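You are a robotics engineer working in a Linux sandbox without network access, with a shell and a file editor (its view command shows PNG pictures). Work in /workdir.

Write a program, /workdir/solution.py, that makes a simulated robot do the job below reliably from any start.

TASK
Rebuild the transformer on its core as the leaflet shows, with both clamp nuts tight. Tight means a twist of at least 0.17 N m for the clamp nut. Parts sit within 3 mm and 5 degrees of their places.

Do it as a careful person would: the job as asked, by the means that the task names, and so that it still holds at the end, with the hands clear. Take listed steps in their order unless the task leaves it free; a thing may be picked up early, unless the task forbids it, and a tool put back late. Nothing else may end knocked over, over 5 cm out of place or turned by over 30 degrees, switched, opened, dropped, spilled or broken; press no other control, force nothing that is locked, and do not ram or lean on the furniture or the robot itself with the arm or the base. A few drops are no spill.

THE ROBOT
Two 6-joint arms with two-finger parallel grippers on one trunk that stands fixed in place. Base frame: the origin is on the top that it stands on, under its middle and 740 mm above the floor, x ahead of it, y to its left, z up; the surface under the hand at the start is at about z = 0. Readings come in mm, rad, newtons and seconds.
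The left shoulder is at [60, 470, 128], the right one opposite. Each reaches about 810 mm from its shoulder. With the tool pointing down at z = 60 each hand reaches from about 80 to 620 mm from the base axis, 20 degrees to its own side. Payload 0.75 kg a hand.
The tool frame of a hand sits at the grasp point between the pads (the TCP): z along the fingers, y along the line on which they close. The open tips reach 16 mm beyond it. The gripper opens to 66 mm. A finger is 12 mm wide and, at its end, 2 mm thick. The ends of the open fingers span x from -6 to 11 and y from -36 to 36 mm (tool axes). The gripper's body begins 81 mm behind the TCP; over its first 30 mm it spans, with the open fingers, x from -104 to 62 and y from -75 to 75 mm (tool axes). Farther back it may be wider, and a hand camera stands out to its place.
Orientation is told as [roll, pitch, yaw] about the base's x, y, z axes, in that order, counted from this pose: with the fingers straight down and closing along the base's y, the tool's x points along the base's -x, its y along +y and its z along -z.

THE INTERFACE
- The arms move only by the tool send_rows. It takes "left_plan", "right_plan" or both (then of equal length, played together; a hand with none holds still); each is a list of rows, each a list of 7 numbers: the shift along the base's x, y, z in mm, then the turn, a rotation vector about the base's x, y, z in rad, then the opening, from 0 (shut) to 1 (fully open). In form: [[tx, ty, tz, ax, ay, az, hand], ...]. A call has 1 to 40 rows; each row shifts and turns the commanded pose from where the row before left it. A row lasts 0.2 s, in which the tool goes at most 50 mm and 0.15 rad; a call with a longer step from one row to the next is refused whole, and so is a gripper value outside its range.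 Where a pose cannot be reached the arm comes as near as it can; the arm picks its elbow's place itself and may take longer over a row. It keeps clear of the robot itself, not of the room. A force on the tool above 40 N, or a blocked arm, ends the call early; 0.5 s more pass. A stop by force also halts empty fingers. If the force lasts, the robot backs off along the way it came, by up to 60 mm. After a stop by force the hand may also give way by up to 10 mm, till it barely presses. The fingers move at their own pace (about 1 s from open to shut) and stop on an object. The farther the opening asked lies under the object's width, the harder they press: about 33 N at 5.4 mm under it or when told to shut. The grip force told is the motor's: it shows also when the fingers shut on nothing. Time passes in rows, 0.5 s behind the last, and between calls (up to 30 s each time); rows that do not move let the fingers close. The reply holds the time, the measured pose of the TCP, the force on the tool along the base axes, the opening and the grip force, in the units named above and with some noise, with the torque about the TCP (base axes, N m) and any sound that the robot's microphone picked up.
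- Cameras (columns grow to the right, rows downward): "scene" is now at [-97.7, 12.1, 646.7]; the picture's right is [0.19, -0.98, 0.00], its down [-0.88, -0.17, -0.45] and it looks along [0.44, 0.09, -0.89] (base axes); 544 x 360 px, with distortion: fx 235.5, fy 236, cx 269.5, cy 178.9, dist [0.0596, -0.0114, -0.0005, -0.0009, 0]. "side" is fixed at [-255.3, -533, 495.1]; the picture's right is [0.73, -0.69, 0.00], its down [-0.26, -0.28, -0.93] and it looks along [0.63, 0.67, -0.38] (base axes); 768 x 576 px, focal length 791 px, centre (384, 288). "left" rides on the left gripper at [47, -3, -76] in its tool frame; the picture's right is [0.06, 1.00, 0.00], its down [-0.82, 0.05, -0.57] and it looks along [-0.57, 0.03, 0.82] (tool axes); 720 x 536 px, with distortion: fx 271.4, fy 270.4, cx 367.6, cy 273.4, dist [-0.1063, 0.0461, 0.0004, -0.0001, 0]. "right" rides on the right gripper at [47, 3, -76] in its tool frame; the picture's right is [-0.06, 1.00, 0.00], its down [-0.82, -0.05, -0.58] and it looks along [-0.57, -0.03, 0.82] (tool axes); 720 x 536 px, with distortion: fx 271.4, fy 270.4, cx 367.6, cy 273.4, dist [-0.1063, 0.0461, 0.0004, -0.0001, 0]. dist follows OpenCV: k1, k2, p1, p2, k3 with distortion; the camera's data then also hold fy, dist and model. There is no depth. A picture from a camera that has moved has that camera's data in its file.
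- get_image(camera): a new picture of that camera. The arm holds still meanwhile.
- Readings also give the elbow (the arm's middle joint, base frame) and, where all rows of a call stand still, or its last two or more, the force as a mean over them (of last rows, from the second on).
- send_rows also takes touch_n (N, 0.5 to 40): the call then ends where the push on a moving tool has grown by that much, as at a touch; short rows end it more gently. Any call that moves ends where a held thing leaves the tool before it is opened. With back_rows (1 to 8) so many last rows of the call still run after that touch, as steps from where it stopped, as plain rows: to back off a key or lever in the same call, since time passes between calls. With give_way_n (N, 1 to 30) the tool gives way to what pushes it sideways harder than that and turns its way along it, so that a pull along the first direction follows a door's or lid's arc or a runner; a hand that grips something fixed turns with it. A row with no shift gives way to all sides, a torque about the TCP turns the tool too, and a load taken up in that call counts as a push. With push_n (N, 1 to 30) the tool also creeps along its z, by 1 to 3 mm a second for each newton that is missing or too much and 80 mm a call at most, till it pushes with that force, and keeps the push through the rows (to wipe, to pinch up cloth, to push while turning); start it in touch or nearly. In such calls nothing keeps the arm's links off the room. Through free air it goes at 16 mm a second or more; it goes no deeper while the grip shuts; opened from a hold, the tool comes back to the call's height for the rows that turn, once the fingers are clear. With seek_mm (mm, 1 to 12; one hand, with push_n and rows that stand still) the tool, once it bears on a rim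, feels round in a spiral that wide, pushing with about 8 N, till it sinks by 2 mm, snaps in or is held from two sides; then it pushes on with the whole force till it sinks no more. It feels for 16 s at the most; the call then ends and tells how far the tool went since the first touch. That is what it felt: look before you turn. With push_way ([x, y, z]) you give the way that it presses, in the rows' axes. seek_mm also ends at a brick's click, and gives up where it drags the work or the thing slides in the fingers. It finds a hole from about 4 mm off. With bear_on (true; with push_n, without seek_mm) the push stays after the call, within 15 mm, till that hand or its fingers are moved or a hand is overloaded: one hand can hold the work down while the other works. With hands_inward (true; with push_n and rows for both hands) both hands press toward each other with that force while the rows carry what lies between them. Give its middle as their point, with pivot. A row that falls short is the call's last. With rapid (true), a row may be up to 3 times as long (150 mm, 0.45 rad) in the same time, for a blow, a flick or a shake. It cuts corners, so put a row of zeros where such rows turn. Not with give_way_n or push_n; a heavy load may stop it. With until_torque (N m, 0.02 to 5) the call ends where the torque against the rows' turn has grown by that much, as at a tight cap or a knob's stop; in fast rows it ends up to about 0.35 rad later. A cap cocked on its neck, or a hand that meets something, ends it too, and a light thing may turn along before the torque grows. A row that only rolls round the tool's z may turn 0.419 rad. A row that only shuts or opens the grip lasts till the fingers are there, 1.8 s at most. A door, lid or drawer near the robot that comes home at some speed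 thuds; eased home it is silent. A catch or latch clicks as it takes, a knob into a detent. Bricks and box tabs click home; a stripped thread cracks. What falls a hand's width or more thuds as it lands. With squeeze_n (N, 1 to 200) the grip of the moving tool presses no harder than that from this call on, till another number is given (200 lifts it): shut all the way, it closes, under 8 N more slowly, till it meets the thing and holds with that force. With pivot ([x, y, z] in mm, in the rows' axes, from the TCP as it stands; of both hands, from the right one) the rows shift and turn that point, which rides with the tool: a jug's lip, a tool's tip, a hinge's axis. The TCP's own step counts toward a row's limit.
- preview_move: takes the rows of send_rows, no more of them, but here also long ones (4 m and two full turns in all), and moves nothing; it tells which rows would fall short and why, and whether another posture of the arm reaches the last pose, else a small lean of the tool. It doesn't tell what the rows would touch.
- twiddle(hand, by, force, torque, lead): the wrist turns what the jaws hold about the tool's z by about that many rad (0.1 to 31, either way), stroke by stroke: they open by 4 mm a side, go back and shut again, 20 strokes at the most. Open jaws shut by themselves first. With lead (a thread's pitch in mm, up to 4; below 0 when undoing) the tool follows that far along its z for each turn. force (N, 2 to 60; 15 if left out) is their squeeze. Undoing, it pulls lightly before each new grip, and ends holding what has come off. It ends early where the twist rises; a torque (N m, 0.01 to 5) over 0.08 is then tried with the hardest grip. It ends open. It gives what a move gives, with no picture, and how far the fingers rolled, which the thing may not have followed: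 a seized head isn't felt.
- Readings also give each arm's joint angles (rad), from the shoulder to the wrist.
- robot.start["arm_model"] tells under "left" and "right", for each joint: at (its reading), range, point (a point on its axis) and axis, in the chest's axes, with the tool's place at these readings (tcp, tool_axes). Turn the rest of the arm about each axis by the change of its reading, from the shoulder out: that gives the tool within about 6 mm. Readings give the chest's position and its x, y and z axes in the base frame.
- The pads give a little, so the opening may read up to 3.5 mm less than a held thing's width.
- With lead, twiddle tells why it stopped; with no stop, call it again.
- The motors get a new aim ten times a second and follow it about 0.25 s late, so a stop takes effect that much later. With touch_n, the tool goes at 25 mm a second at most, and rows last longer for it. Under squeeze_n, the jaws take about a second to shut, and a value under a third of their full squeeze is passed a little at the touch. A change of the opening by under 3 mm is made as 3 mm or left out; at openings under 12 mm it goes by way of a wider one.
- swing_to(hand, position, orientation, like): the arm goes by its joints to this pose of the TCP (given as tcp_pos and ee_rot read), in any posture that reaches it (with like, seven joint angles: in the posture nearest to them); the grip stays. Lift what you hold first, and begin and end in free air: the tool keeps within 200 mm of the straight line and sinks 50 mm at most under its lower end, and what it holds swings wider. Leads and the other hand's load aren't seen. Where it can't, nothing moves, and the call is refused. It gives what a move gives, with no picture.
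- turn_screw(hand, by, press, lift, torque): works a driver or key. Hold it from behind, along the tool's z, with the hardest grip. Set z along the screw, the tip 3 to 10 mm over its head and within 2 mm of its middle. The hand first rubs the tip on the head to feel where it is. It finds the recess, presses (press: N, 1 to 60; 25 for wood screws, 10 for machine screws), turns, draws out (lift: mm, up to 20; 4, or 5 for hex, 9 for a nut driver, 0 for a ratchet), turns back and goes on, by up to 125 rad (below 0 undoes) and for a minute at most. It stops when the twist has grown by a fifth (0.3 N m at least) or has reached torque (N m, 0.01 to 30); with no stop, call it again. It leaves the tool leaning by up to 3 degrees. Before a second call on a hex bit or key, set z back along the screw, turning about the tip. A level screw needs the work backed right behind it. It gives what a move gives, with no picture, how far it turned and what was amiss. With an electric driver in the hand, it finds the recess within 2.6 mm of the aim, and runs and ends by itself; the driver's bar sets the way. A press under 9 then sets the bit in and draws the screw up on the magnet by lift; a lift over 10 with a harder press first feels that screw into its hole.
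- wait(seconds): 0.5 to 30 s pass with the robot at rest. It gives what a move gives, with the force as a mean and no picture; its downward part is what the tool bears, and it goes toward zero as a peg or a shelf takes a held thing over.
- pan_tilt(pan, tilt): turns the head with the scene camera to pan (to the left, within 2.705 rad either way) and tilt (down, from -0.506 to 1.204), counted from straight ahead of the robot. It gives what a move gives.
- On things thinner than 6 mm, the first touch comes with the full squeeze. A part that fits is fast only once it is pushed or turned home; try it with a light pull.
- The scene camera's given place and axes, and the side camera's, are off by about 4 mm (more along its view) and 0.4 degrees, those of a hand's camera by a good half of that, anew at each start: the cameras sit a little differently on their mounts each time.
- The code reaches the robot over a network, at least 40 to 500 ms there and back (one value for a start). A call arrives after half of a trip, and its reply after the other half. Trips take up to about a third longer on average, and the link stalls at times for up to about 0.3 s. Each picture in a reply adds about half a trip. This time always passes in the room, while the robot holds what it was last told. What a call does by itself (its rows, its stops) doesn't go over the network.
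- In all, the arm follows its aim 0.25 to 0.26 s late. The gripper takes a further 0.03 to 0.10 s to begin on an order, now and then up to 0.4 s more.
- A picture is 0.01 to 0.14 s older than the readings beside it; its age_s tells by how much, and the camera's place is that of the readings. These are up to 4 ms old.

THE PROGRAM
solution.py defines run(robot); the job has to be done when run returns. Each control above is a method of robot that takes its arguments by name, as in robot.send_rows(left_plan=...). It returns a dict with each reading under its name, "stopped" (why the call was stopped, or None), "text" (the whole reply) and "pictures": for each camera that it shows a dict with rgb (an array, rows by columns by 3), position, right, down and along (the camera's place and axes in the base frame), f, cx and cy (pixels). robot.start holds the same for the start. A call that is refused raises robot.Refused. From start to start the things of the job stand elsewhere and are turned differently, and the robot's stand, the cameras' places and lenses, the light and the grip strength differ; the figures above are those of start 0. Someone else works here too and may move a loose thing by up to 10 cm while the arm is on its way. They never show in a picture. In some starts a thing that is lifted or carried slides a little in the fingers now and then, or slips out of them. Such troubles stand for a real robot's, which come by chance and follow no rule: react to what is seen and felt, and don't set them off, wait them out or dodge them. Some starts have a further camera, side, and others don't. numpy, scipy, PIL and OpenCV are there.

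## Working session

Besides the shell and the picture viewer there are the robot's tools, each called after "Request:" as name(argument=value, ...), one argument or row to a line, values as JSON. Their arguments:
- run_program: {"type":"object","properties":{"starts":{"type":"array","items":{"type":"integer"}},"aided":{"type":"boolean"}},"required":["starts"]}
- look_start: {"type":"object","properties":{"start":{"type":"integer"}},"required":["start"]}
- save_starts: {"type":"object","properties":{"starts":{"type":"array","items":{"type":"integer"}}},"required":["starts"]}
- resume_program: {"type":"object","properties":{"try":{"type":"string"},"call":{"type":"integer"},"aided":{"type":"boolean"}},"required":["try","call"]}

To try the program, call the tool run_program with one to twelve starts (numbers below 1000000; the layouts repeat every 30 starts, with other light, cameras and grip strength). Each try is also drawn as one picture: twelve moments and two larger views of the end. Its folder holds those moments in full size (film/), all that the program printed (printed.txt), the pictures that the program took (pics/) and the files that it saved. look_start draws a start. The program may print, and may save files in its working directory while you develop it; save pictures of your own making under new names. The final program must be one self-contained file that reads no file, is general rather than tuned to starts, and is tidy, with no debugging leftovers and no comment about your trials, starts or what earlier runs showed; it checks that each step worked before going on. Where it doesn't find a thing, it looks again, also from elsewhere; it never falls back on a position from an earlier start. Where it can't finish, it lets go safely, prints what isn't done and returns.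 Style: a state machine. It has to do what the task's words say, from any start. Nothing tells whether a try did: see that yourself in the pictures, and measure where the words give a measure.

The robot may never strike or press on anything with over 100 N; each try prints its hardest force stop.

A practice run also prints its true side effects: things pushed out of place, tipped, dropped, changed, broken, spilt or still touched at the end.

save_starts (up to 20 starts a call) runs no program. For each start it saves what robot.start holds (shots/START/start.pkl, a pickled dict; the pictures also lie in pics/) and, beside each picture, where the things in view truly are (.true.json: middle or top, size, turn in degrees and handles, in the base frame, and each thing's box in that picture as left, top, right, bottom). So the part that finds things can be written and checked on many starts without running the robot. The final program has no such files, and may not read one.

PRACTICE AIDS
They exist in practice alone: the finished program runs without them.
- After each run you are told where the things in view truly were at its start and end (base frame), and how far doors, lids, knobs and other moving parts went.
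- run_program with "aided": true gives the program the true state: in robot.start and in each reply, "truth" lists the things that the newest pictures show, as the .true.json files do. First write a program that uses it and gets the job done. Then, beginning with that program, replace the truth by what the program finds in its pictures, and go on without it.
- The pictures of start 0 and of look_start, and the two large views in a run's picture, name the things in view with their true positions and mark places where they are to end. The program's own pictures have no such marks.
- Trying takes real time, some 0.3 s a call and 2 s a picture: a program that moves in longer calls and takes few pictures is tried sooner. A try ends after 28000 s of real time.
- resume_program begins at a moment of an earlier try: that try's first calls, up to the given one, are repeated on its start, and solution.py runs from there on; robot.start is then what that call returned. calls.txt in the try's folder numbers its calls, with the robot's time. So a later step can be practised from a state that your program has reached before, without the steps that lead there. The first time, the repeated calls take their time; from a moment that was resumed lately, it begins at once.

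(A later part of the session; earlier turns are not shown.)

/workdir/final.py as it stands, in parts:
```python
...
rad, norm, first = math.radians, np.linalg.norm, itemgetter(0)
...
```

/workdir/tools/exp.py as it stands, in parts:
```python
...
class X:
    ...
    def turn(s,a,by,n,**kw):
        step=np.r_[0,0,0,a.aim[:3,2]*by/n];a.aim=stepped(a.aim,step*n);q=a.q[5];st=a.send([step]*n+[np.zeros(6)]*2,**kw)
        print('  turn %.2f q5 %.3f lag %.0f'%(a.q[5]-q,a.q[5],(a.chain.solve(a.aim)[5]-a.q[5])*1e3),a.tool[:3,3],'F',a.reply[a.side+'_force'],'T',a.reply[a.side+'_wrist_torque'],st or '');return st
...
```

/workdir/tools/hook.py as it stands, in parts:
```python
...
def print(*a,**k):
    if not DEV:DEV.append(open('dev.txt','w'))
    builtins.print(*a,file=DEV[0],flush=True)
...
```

Request:
run_program(
  starts=[76,77,78,79,80,81,82,83,84,85,86,87],
)

```text
start 76: the program ran to its end; ended at 1132 s after 704 calls; force stops 0; side effects: none; picture: runs/050_start76/film.png
truly, at the start (base frame, mm): transformer core middle [220.0, -145.0, 53.0], turned 100.0 degrees; bare winding middle [384.0, 154.0, 10.0], turned -164.0 degrees; taped winding middle [479.0, -36.0, 10.0], turned 121.0 degrees; iron yoke middle [344.0, 315.0, 8.0], turned 159.0 degrees; clamp bar middle [246.0, 63.0, 5.0], turned 116.0 degrees; small iron shunt middle [370.0, -188.0, 5.0], turned 85.0 degrees; small iron shunt middle [488.0, -273.0, 5.0], turned 109.0 degrees; clamp nut middle [405.0, -35.0, 7.0], turned -156.0 degrees; clamp nut middle [464.0, -189.0, 7.0], turned 114.0 degrees; leaflet middle [655.0, 61.0, 133.0], turned -91.0 degrees
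truly, at the end (base frame, mm): transformer core middle [217.0, -145.0, 53.0], turned 102.0 degrees; bare winding middle [218.0, -146.0, 33.0], turned -78.0 degrees; taped winding middle [217.0, -145.0, 61.0], turned 102.0 degrees; iron yoke middle [216.0, -145.0, 79.0], turned 102.0 degrees; clamp bar middle [217.0, -145.0, 92.0], turned 101.0 degrees; small iron shunt middle [222.0, -168.0, 47.0], turned 102.0 degrees; small iron shunt middle [212.0, -121.0, 47.0], turned 102.0 degrees; clamp nut middle [203.0, -79.0, 104.0], turned 79.0 degrees; clamp nut middle [231.0, -212.0, 104.0], turned 94.0 degrees
TIGHTEN: the fingers don't get hold of the nut
Done: all parts are seated and both nuts are tight.

start 77: the program ran to its end; ended at 1207 s after 827 calls; force stops 0; side effects: none; picture: runs/050_start77/film.png
truly, at the start (base frame, mm): transformer core middle [371.0, 28.0, 53.0], turned -94.0 degrees; bare winding middle [290.0, 195.0, 10.0], turned 161.0 degrees; taped winding middle [392.0, -163.0, 10.0], turned 107.0 degrees; iron yoke middle [239.0, -150.0, 8.0], turned 82.0 degrees; clamp bar middle [185.0, -11.0, 5.0], turned -42.0 degrees; small iron shunt middle [479.0, -118.0, 5.0], turned 114.0 degrees; small iron shunt middle [329.0, -245.0, 5.0], turned 27.0 degrees; clamp nut middle [388.0, 172.0, 7.0], turned 170.0 degrees; clamp nut middle [458.0, 33.0, 7.0], turned 137.0 degrees; leaflet middle [636.0, 74.0, 133.0], turned -84.0 degrees
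truly, at the end (base frame, mm): transformer core middle [364.0, 29.0, 53.0], turned -92.0 degrees; bare winding middle [364.0, 30.0, 33.0], turned 88.0 degrees; taped winding middle [364.0, 30.0, 61.0], turned -92.0 degrees; iron yoke middle [365.0, 29.0, 79.0], turned 89.0 degrees; clamp bar middle [365.0, 29.0, 92.0], turned -91.0 degrees; small iron shunt middle [366.0, 52.0, 47.0], turned 88.0 degrees; small iron shunt middle [364.0, 4.0, 47.0], turned 88.0 degrees; clamp nut middle [362.0, -39.0, 104.0], turned 127.0 degrees; clamp nut middle [366.0, 97.0, 104.0], turned 8.0 degrees
CARRY: the part slipped out of the fingers
Done: all parts are seated and both nuts are tight.

start 78: the program ran to its end; ended at 1081 s after 705 calls; force stops 0; side effects: none; picture: runs/050_start78/film.png
truly, at the start (base frame, mm): transformer core middle [383.0, 47.0, 53.0], turned -91.0 degrees; bare winding middle [458.0, 274.0, 10.0], turned 170.0 degrees; taped winding middle [394.0, -137.0, 10.0], turned -15.0 degrees; iron yoke middle [152.0, 54.0, 8.0], turned -150.0 degrees; clamp bar middle [209.0, -36.0, 5.0], turned -180.0 degrees; small iron shunt middle [299.0, -97.0, 5.0], turned 150.0 degrees; small iron shunt middle [292.0, -248.0, 5.0], turned 42.0 degrees; clamp nut middle [401.0, 172.0, 7.0], turned 94.0 degrees; clamp nut middle [489.0, -162.0, 7.0], turned -173.0 degrees; leaflet middle [678.0, 37.0, 133.0], turned -88.0 degrees
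truly, at the end (base frame, mm): transformer core middle [346.0, 45.0, 53.0], turned -87.0 degrees; bare winding middle [346.0, 46.0, 33.0], turned 93.0 degrees; taped winding middle [346.0, 45.0, 61.0], turned 93.0 degrees; iron yoke middle [347.0, 45.0, 79.0], turned -86.0 degrees; clamp bar middle [346.0, 46.0, 92.0], turned 93.0 degrees; small iron shunt middle [345.0, 68.0, 47.0], turned -87.0 degrees; small iron shunt middle [348.0, 22.0, 47.0], turned 93.0 degrees; clamp nut middle [343.0, 113.0, 104.0], turned 6.0 degrees; clamp nut middle [350.0, -23.0, 104.0], turned -153.0 degrees
Done: all parts are seated and both nuts are tight.

start 79: the program ran to its end; ended at 1055 s after 681 calls; force stops 0; side effects: none; picture: runs/050_start79/film.png
truly, at the start (base frame, mm): transformer core middle [202.0, 91.0, 53.0], turned 0.0 degrees; bare winding middle [265.0, 287.0, 10.0], turned 83.0 degrees; taped winding middle [459.0, -23.0, 10.0], turned -88.0 degrees; iron yoke middle [354.0, 312.0, 8.0], turned 109.0 degrees; clamp bar middle [428.0, 126.0, 5.0], turned -71.0 degrees; small iron shunt middle [483.0, -121.0, 5.0], turned 112.0 degrees; small iron shunt middle [397.0, -231.0, 5.0], turned -96.0 degrees; clamp nut middle [279.0, -7.0, 7.0], turned -27.0 degrees; clamp nut middle [266.0, -221.0, 7.0], turned 46.0 degrees; leaflet middle [664.0, 33.0, 133.0], turned -92.0 degrees
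truly, at the end (base frame, mm): transformer core middle [203.0, 104.0, 53.0], turned 2.0 degrees; bare winding middle [203.0, 103.0, 33.0], turned -178.0 degrees; taped winding middle [204.0, 103.0, 61.0], turned 2.0 degrees; iron yoke middle [204.0, 104.0, 79.0], turned -178.0 degrees; clamp bar middle [204.0, 103.0, 92.0], turned 1.0 degrees; small iron shunt middle [227.0, 105.0, 47.0], turned 2.0 degrees; small iron shunt middle [180.0, 103.0, 47.0], turned -178.0 degrees; clamp nut middle [135.0, 102.0, 104.0], turned -51.0 degrees; clamp nut middle [271.0, 106.0, 104.0], turned -39.0 degrees
TAKE: the shunt isn't where it was
TAKE: the yoke has moved
Done: all parts are seated and both nuts are tight.

start 80: the program ran to its end; ended at 1038 s after 623 calls; force stops 0; side effects: none; picture: runs/050_start80/film.png
truly, at the start (base frame, mm): transformer core middle [210.0, 66.0, 53.0], turned 2.0 degrees; bare winding middle [199.0, 235.0, 10.0], turned -71.0 degrees; taped winding middle [290.0, -125.0, 10.0], turned -94.0 degrees; iron yoke middle [75.0, 262.0, 8.0], turned -88.0 degrees; clamp bar middle [400.0, -8.0, 5.0], turned -74.0 degrees; small iron shunt middle [338.0, 10.0, 5.0], turned 164.0 degrees; small iron shunt middle [198.0, -86.0, 5.0], turned 54.0 degrees; clamp nut middle [296.0, 183.0, 7.0], turned 131.0 degrees; clamp nut middle [244.0, 156.0, 7.0], turned -46.0 degrees; leaflet middle [564.0, 44.0, 133.0], turned -90.0 degrees
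truly, at the end (base frame, mm): transformer core middle [210.0, 73.0, 53.0], turned 3.0 degrees; bare winding middle [209.0, 73.0, 33.0], turned 3.0 degrees; taped winding middle [209.0, 74.0, 61.0], turned -177.0 degrees; iron yoke middle [210.0, 72.0, 79.0], turned -176.0 degrees; clamp bar middle [209.0, 73.0, 92.0], turned 3.0 degrees; small iron shunt middle [186.0, 72.0, 47.0], turned -177.0 degrees; small iron shunt middle [234.0, 74.0, 47.0], turned -177.0 degrees; clamp nut middle [142.0, 69.0, 104.0], turned 64.0 degrees; clamp nut middle [278.0, 77.0, 104.0], turned -128.0 degrees
TAKE: the clamp bar isn't where it was
Done: all parts are seated and both nuts are tight.

start 81: the program ran to its end; ended at 1078 s after 737 calls; force stops 0; side effects: none; picture: runs/050_start81/film.png
truly, at the start (base frame, mm): transformer core middle [332.0, -25.0, 53.0], turned -84.0 degrees; bare winding middle [333.0, 136.0, 10.0], turned 133.0 degrees; taped winding middle [403.0, -191.0, 10.0], turned -54.0 degrees; iron yoke middle [151.0, -50.0, 8.0], turned 89.0 degrees; clamp bar middle [433.0, 34.0, 5.0], turned -90.0 degrees; small iron shunt middle [207.0, -168.0, 5.0], turned 59.0 degrees; small iron shunt middle [479.0, -107.0, 5.0], turned -81.0 degrees; clamp nut middle [230.0, 3.0, 7.0], turned -104.0 degrees; clamp nut middle [234.0, -47.0, 7.0], turned 103.0 degrees; leaflet middle [620.0, -23.0, 133.0], turned -89.0 degrees
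truly, at the end (base frame, mm): transformer core middle [323.0, -31.0, 53.0], turned -91.0 degrees; bare winding middle [323.0, -31.0, 33.0], turned 90.0 degrees; taped winding middle [324.0, -30.0, 61.0], turned 89.0 degrees; iron yoke middle [323.0, -30.0, 79.0], turned 89.0 degrees; clamp bar middle [323.0, -30.0, 92.0], turned -91.0 degrees; small iron shunt middle [322.0, -54.0, 47.0], turned 89.0 degrees; small iron shunt middle [324.0, -7.0, 47.0], turned -91.0 degrees; clamp nut middle [324.0, 37.0, 104.0], turned 88.0 degrees; clamp nut middle [323.0, -99.0, 104.0], turned 92.0 degrees
CARRY: the part slipped out of the fingers
Done: all parts are seated and both nuts are tight.

start 82: the program ran to its end; ended at 1002 s after 690 calls; force stops 0; side effects: none; picture: runs/050_start82/film.png
truly, at the start (base frame, mm): transformer core middle [313.0, 40.0, 53.0], turned -120.0 degrees; bare winding middle [362.0, 355.0, 10.0], turned -96.0 degrees; taped winding middle [285.0, -241.0, 10.0], turned 89.0 degrees; iron yoke middle [148.0, 201.0, 8.0], turned 105.0 degrees; clamp bar middle [427.0, -37.0, 5.0], turned 91.0 degrees; small iron shunt middle [335.0, -145.0, 5.0], turned 154.0 degrees; small iron shunt middle [187.0, -38.0, 5.0], turned 169.0 degrees; clamp nut middle [166.0, 47.0, 7.0], turned 104.0 degrees; clamp nut middle [157.0, -152.0, 7.0], turned -140.0 degrees; leaflet middle [569.0, 50.0, 133.0], turned -91.0 degrees
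truly, at the end (base frame, mm): transformer core middle [309.0, 44.0, 53.0], turned -116.0 degrees; bare winding middle [309.0, 44.0, 33.0], turned -116.0 degrees; taped winding middle [309.0, 45.0, 61.0], turned -116.0 degrees; iron yoke middle [309.0, 45.0, 79.0], turned 64.0 degrees; clamp bar middle [309.0, 45.0, 92.0], turned 64.0 degrees; small iron shunt middle [320.0, 65.0, 47.0], turned 64.0 degrees; small iron shunt middle [299.0, 22.0, 47.0], turned 64.0 degrees; clamp nut middle [279.0, -17.0, 104.0], turned 44.0 degrees; clamp nut middle [339.0, 105.0, 104.0], turned 153.0 degrees
Done: all parts are seated and both nuts are tight.

start 83: the program ran to its end; ended at 978 s after 630 calls; force stops 0; side effects: none; picture: runs/050_start83/film.png
truly, at the start (base frame, mm): transformer core middle [264.0, -16.0, 53.0], turned 104.0 degrees; bare winding middle [302.0, 304.0, 10.0], turned -35.0 degrees; taped winding middle [390.0, -182.0, 10.0], turned -149.0 degrees; iron yoke middle [331.0, 158.0, 8.0], turned -136.0 degrees; clamp bar middle [421.0, 69.0, 5.0], turned -81.0 degrees; small iron shunt middle [420.0, -94.0, 5.0], turned 91.0 degrees; small iron shunt middle [304.0, -286.0, 5.0], turned -113.0 degrees; clamp nut middle [523.0, 214.0, 7.0], turned 136.0 degrees; clamp nut middle [283.0, -188.0, 7.0], turned -140.0 degrees; leaflet middle [625.0, -62.0, 133.0], turned -91.0 degrees
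truly, at the end (base frame, mm): transformer core middle [264.0, -16.0, 53.0], turned 103.0 degrees; bare winding middle [264.0, -16.0, 33.0], turned -77.0 degrees; taped winding middle [264.0, -16.0, 61.0], turned -77.0 degrees; iron yoke middle [264.0, -16.0, 79.0], turned -77.0 degrees; clamp bar middle [264.0, -17.0, 92.0], turned -77.0 degrees; small iron shunt middle [259.0, 8.0, 47.0], turned 103.0 degrees; small iron shunt middle [270.0, -39.0, 47.0], turned -77.0 degrees; clamp nut middle [248.0, 50.0, 104.0], turned -66.0 degrees; clamp nut middle [279.0, -82.0, 104.0], turned -158.0 degrees
TAKE: the bare winding isn't where it was
Done: all parts are seated and both nuts are tight.

start 84: the program ran to its end; ended at 1514 s after 898 calls; force stops 0; side effects: none; picture: runs/050_start84/film.png
truly, at the start (base frame, mm): transformer core middle [371.0, 177.0, 53.0], turned 97.0 degrees; bare winding middle [156.0, 232.0, 10.0], turned 14.0 degrees; taped winding middle [306.0, -142.0, 10.0], turned -87.0 degrees; iron yoke middle [189.0, -8.0, 8.0], turned -1.0 degrees; clamp bar middle [418.0, -112.0, 5.0], turned -104.0 degrees; small iron shunt middle [371.0, -329.0, 5.0], turned 177.0 degrees; small iron shunt middle [239.0, -155.0, 5.0], turned 171.0 degrees; clamp nut middle [282.0, -24.0, 7.0], turned 175.0 degrees; clamp nut middle [381.0, 24.0, 7.0], turned 141.0 degrees; leaflet middle [606.0, -78.0, 133.0], turned -94.0 degrees
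truly, at the end (base frame, mm): transformer core middle [349.0, 181.0, 53.0], turned 96.0 degrees; bare winding middle [348.0, 180.0, 33.0], turned -84.0 degrees; taped winding middle [348.0, 181.0, 61.0], turned 96.0 degrees; iron yoke middle [350.0, 180.0, 79.0], turned -84.0 degrees; clamp bar middle [349.0, 180.0, 92.0], turned -84.0 degrees; small iron shunt middle [346.0, 204.0, 47.0], turned 96.0 degrees; small iron shunt middle [351.0, 156.0, 47.0], turned -84.0 degrees; clamp nut middle [356.0, 113.0, 104.0], turned -91.0 degrees; clamp nut middle [342.0, 249.0, 104.0], turned 119.0 degrees
SET_DOWN: the part slipped out of the fingers
CARRY: the part slipped out of the fingers
Done: all parts are seated and both nuts are tight.

start 85: the program ran to its end; ended at 1127 s after 734 calls; force stops 0; side effects: none; picture: runs/050_start85/film.png
truly, at the start (base frame, mm): transformer core middle [250.0, 31.0, 53.0], turned -113.0 degrees; bare winding middle [590.0, 187.0, 10.0], turned -108.0 degrees; taped winding middle [437.0, -196.0, 10.0], turned 166.0 degrees; iron yoke middle [327.0, 224.0, 8.0], turned -110.0 degrees; clamp bar middle [472.0, 66.0, 5.0], turned 104.0 degrees; small iron shunt middle [200.0, -117.0, 5.0], turned -53.0 degrees; small iron shunt middle [388.0, 2.0, 5.0], turned 153.0 degrees; clamp nut middle [421.0, -116.0, 7.0], turned 54.0 degrees; clamp nut middle [481.0, -51.0, 7.0], turned 139.0 degrees; leaflet middle [652.0, -86.0, 133.0], turned -96.0 degrees
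truly, at the end (base frame, mm): transformer core middle [245.0, 32.0, 53.0], turned -108.0 degrees; bare winding middle [245.0, 32.0, 33.0], turned 72.0 degrees; taped winding middle [245.0, 33.0, 61.0], turned -109.0 degrees; iron yoke middle [245.0, 33.0, 79.0], turned -109.0 degrees; clamp bar middle [245.0, 32.0, 92.0], turned 72.0 degrees; small iron shunt middle [237.0, 10.0, 47.0], turned -108.0 degrees; small iron shunt middle [253.0, 55.0, 47.0], turned 71.0 degrees; clamp nut middle [223.0, -32.0, 104.0], turned 44.0 degrees; clamp nut middle [266.0, 97.0, 104.0], turned -145.0 degrees
CARRY: the part slipped out of the fingers
TAKE: the shunt isn't where it was
Done: all parts are seated and both nuts are tight.

start 86: the program ran to its end; ended at 1068 s after 756 calls; force stops 0; side effects: none; picture: runs/050_start86/film.png
truly, at the start (base frame, mm): transformer core middle [300.0, -206.0, 53.0], turned 74.0 degrees; bare winding middle [347.0, 109.0, 10.0], turned -39.0 degrees; taped winding middle [348.0, -9.0, 10.0], turned 171.0 degrees; iron yoke middle [320.0, 237.0, 8.0], turned 149.0 degrees; clamp bar middle [487.0, 106.0, 5.0], turned 81.0 degrees; small iron shunt middle [255.0, 14.0, 5.0], turned -22.0 degrees; small iron shunt middle [239.0, 106.0, 5.0], turned -126.0 degrees; clamp nut middle [412.0, 225.0, 7.0], turned 97.0 degrees; clamp nut middle [397.0, -78.0, 7.0], turned -101.0 degrees; leaflet middle [651.0, -2.0, 133.0], turned -89.0 degrees
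truly, at the end (base frame, mm): transformer core middle [299.0, -206.0, 53.0], turned 75.0 degrees; bare winding middle [299.0, -207.0, 33.0], turned -105.0 degrees; taped winding middle [299.0, -206.0, 61.0], turned -105.0 degrees; iron yoke middle [299.0, -205.0, 79.0], turned 75.0 degrees; clamp bar middle [299.0, -206.0, 92.0], turned 75.0 degrees; small iron shunt middle [292.0, -229.0, 47.0], turned -105.0 degrees; small iron shunt middle [306.0, -182.0, 47.0], turned -106.0 degrees; clamp nut middle [317.0, -140.0, 104.0], turned -52.0 degrees; clamp nut middle [281.0, -272.0, 104.0], turned -150.0 degrees
the bare winding rests on the rim
Done: all parts are seated and both nuts are tight.

start 87: the program ran to its end; ended at 1259 s after 723 calls; force stops 0; side effects: none; picture: runs/050_start87/film.png
truly, at the start (base frame, mm): transformer core middle [351.0, -26.0, 53.0], turned -87.0 degrees; bare winding middle [470.0, 102.0, 10.0], turned 68.0 degrees; taped winding middle [489.0, -146.0, 10.0], turned 140.0 degrees; iron yoke middle [201.0, 51.0, 8.0], turned 63.0 degrees; clamp bar middle [270.0, 270.0, 5.0], turned -123.0 degrees; small iron shunt middle [266.0, -146.0, 5.0], turned 168.0 degrees; small iron shunt middle [469.0, 15.0, 5.0], turned 149.0 degrees; clamp nut middle [452.0, 277.0, 7.0], turned -161.0 degrees; clamp nut middle [346.0, -293.0, 7.0], turned -65.0 degrees; leaflet middle [667.0, 9.0, 133.0], turned -89.0 degrees
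truly, at the end (base frame, mm): transformer core middle [349.0, -24.0, 53.0], turned -86.0 degrees; bare winding middle [349.0, -25.0, 33.0], turned 94.0 degrees; taped winding middle [348.0, -24.0, 61.0], turned -86.0 degrees; iron yoke middle [349.0, -24.0, 79.0], turned 94.0 degrees; clamp bar middle [348.0, -23.0, 92.0], turned -86.0 degrees; small iron shunt middle [350.0, -47.0, 47.0], turned -86.0 degrees; small iron shunt middle [348.0, 1.0, 47.0], turned 94.0 degrees; clamp nut middle [344.0, 44.0, 104.0], turned 31.0 degrees; clamp nut middle [353.0, -92.0, 104.0], turned -93.0 degrees
Done: all parts are seated and both nuts are tight.
```

```bash
cd /workdir && cmp solution.py final.py && cp final.py final_v3.py && ls runs/050_start76 runs/050_start76/film && cat tools/summ.py && tail -5 runs/050_start76/calls.txt && cat runs/050_start76/printed.txt
```

```text
runs/050_start76:
calls.txt
film
film.png
pics
printed.txt
solution.py

runs/050_start76/film:
00_0s.png
01_42s.png
02_101s.png
03_142s.png
04_197s.png
05_273s.png
06_419s.png
07_575s.png
08_715s.png
09_836s.png
10_989s.png
11_1132s.png
import json,pickle,glob
for s in range(40):
    d=pickle.load(open(f'shots/{s}/start.pkl','rb'))
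    T={}
    for f in glob.glob(f'shots/{s}/pics/*.true.json'):
        for t in json.load(open(f))['things']:
            T[(t['name'],tuple(t['centre']))]=t
    print(s,list(d['pictures']),d['left_tcp_pos'],d['right_tcp_pos'],d['head pan, tilt'],d['chest position'],d['pictures']['scene']['position'])
    print('    ',' | '.join(f"{t['name'].split()[-1] if 'wind' not in t['name'] else t['name'].split()[0]} {[int(x) for x in t['centre']]} {[int(x) for x in t['size']]} {int(t['yaw'])}" for k,t in sorted(T.items())))
700 1122.6 s send_rows
701 1124.6 s send_rows
702 1126.0 s send_rows
703 1126.2 s get_image
704 1131.5 s send_rows
TIGHTEN: the fingers don't get hold of the nut
Done: all parts are seated and both nuts are tight.
```

View /workdir/runs/050_start84/film.png

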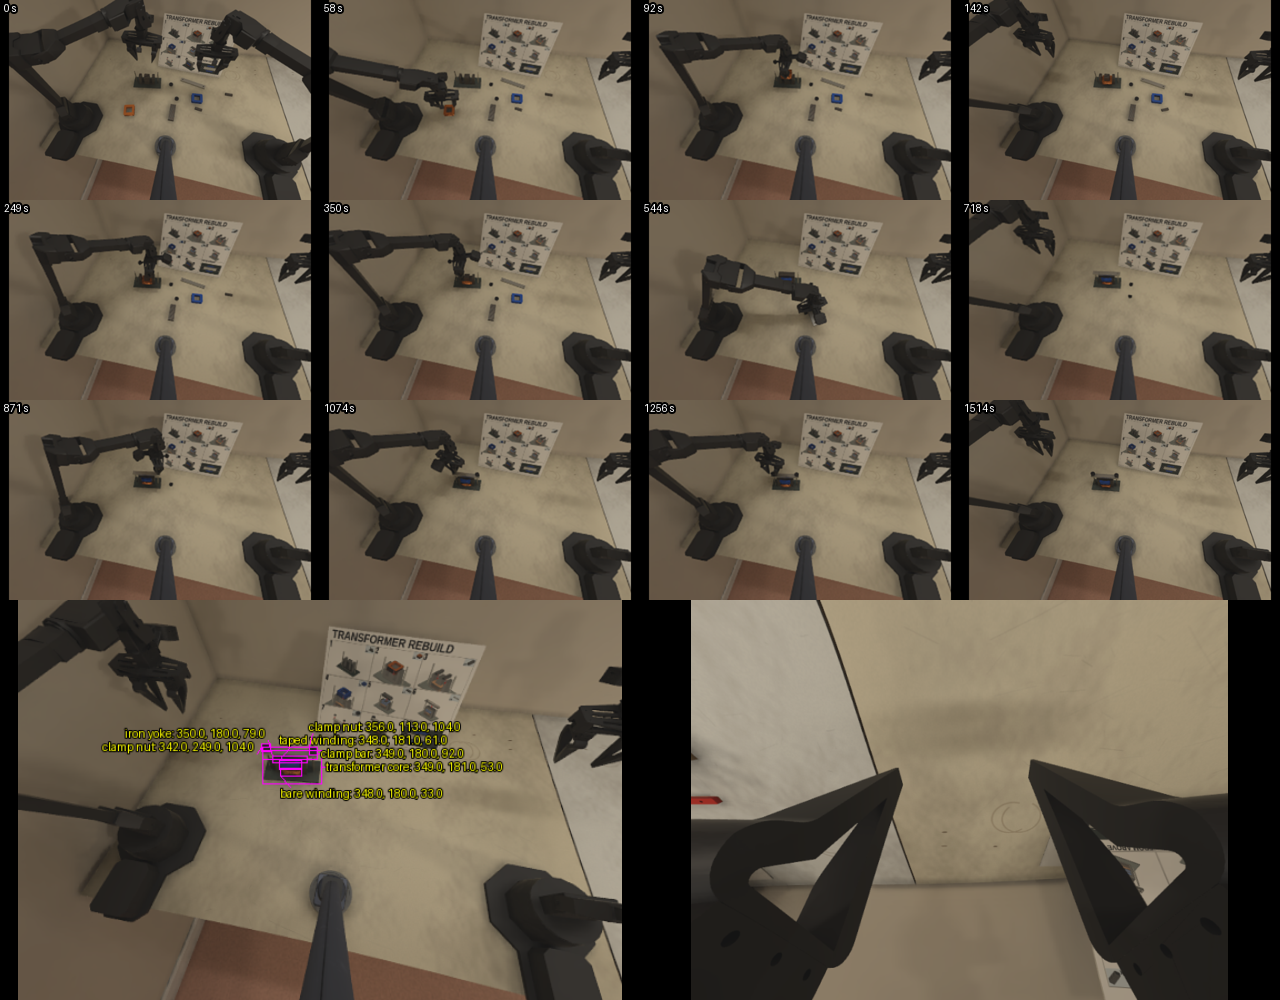

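```bash
cd /workdir && cat > tools/measure.py <<'EOF'
import numpy as np,sys
SEAT=[(0,32.2),(0,60.2),(0,78.7),(0,91.7),(24,46.2),(24,46.2),(68,103.7),(68,103.7)]
NAMES='bare taped yoke bar shunt shunt nut nut'.split()
for line in sys.stdin:
    if not line.strip():continue
    s,rest=line.split(':');rows=[np.array(r.split(),float) for r in rest.split(';')]
    c0,c,parts=rows[0],rows[1],rows[2:];a=np.radians(c[3]);R=np.array([[np.cos(a),np.sin(a)],[-np.sin(a),np.cos(a)]])
    off=[];turn=[]
    for (x,z),p,n in zip(SEAT,parts,NAMES):
        l=R@(p[:2]-c[:2]);off.append(np.linalg.norm([abs(l[0])-x,l[1],p[2]-z]));turn.append(0 if n=='nut' else abs((p[3]-c[3]+90)%180-90))
    print(s,'worst %.1f mm (%s), %.0f deg; core moved %.0f mm, %.0f deg'%(max(off),NAMES[int(np.argmax(off))],max(turn),np.linalg.norm(c[:2]-c0[:2]),abs((c[3]-c0[2]+180)%360-180)))
EOF
python tools/measure.py <<'EOF'
76: 220 -145 100; 217 -145 53 102; 218 -146 33 -78; 217 -145 61 102; 216 -145 79 102; 217 -145 92 101; 222 -168 47 102; 212 -121 47 102; 203 -79 104 79; 231 -212 104 94
77: 371 28 -94; 364 29 53 -92; 364 30 33 88; 364 30 61 -92; 365 29 79 89; 365 29 92 -91; 366 52 47 88; 364 4 47 88; 362 -39 104 127; 366 97 104 8
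78: 383 47 -91; 346 45 53 -87; 346 46 33 93; 346 45 61 93; 347 45 79 -86; 346 46 92 93; 345 68 47 -87; 348 22 47 93; 343 113 104 6; 350 -23 104 -153
79: 202 91 0; 203 104 53 2; 203 103 33 -178; 204 103 61 2; 204 104 79 -178; 204 103 92 1; 227 105 47 2; 180 103 47 -178; 135 102 104 -51; 271 106 104 -39
80: 210 66 2; 210 73 53 3; 209 73 33 3; 209 74 61 -177; 210 72 79 -176; 209 73 92 3; 186 72 47 -177; 234 74 47 -177; 142 69 104 64; 278 77 104 -128
81: 332 -25 -84; 323 -31 53 -91; 323 -31 33 90; 324 -30 61 89; 323 -30 79 89; 323 -30 92 -91; 322 -54 47 89; 324 -7 47 -91; 324 37 104 88; 323 -99 104 92
82: 313 40 -120; 309 44 53 -116; 309 44 33 -116; 309 45 61 -116; 309 45 79 64; 309 45 92 64; 320 65 47 64; 299 22 47 64; 279 -17 104 44; 339 105 104 153
83: 264 -16 104; 264 -16 53 103; 264 -16 33 -77; 264 -16 61 -77; 264 -16 79 -77; 264 -17 92 -77; 259 8 47 103; 270 -39 47 -77; 248 50 104 -66; 279 -82 104 -158
84: 371 177 97; 349 181 53 96; 348 180 33 -84; 348 181 61 96; 350 180 79 -84; 349 180 92 -84; 346 204 47 96; 351 156 47 -84; 356 113 104 -91; 342 249 104 119
85: 250 31 -113; 245 32 53 -108; 245 32 33 72; 245 33 61 -109; 245 33 79 -109; 245 32 92 72; 237 10 47 -108; 253 55 47 71; 223 -32 104 44; 266 97 104 -145
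86: 300 -206 74; 299 -206 53 75; 299 -207 33 -105; 299 -206 61 -105; 299 -205 79 75; 299 -206 92 75; 292 -229 47 -105; 306 -182 47 -106; 317 -140 104 -52; 281 -272 104 -150
87: 351 -26 -87; 349 -24 53 -86; 349 -25 33 94; 348 -24 61 -86; 349 -24 79 94; 348 -23 92 -86; 350 -47 47 -86; 348 1 47 94; 344 44 104 31; 353 -92 104 -93
EOF
ls runs | tail -60 | tr '\n' ' '
```

```text
76 worst 1.6 mm (bare), 1 deg; core moved 3 mm, 2 deg
77 worst 1.7 mm (shunt), 1 deg; core moved 7 mm, 2 deg
78 worst 1.5 mm (shunt), 1 deg; core moved 37 mm, 4 deg
79 worst 1.6 mm (taped), 1 deg; core moved 13 mm, 2 deg
80 worst 1.6 mm (taped), 1 deg; core moved 7 mm, 1 deg
81 worst 1.6 mm (taped), 1 deg; core moved 11 mm, 7 deg
82 worst 1.3 mm (taped), 0 deg; core moved 6 mm, 4 deg
83 worst 1.1 mm (shunt), 0 deg; core moved 0 mm, 1 deg
84 worst 1.6 mm (bare), 0 deg; core moved 22 mm, 1 deg
85 worst 1.3 mm (shunt), 1 deg; core moved 5 mm, 5 deg
86 worst 1.4 mm (shunt), 1 deg; core moved 1 mm, 1 deg
87 worst 1.5 mm (shunt), 0 deg; core moved 3 mm, 1 deg
043_start57 043_start58 043_start59 043_start60 043_start61 043_start62 043_start63 044_start52 044_start60 045_start44 045_start45 045_start47 046_start64 046_start65 046_start66 046_start67 046_start68 046_start69 046_start70 046_start71 046_start72 046_start73 046_start74 046_start75 047_start1 047_start10 047_start11 047_start12 047_start13 047_start14 047_start17 047_start18 047_start2 047_start22 047_start5 047_start8 048_start1 048_start11 048_start12 048_start2 048_start5 048_start8 049_start15 049_start19 049_start22 049_start28 049_start4 049_start9 050_start76 050_start77 050_start78 050_start79 050_start80 050_start81 050_start82 050_start83 050_start84 050_start85 050_start86 050_start87 
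```

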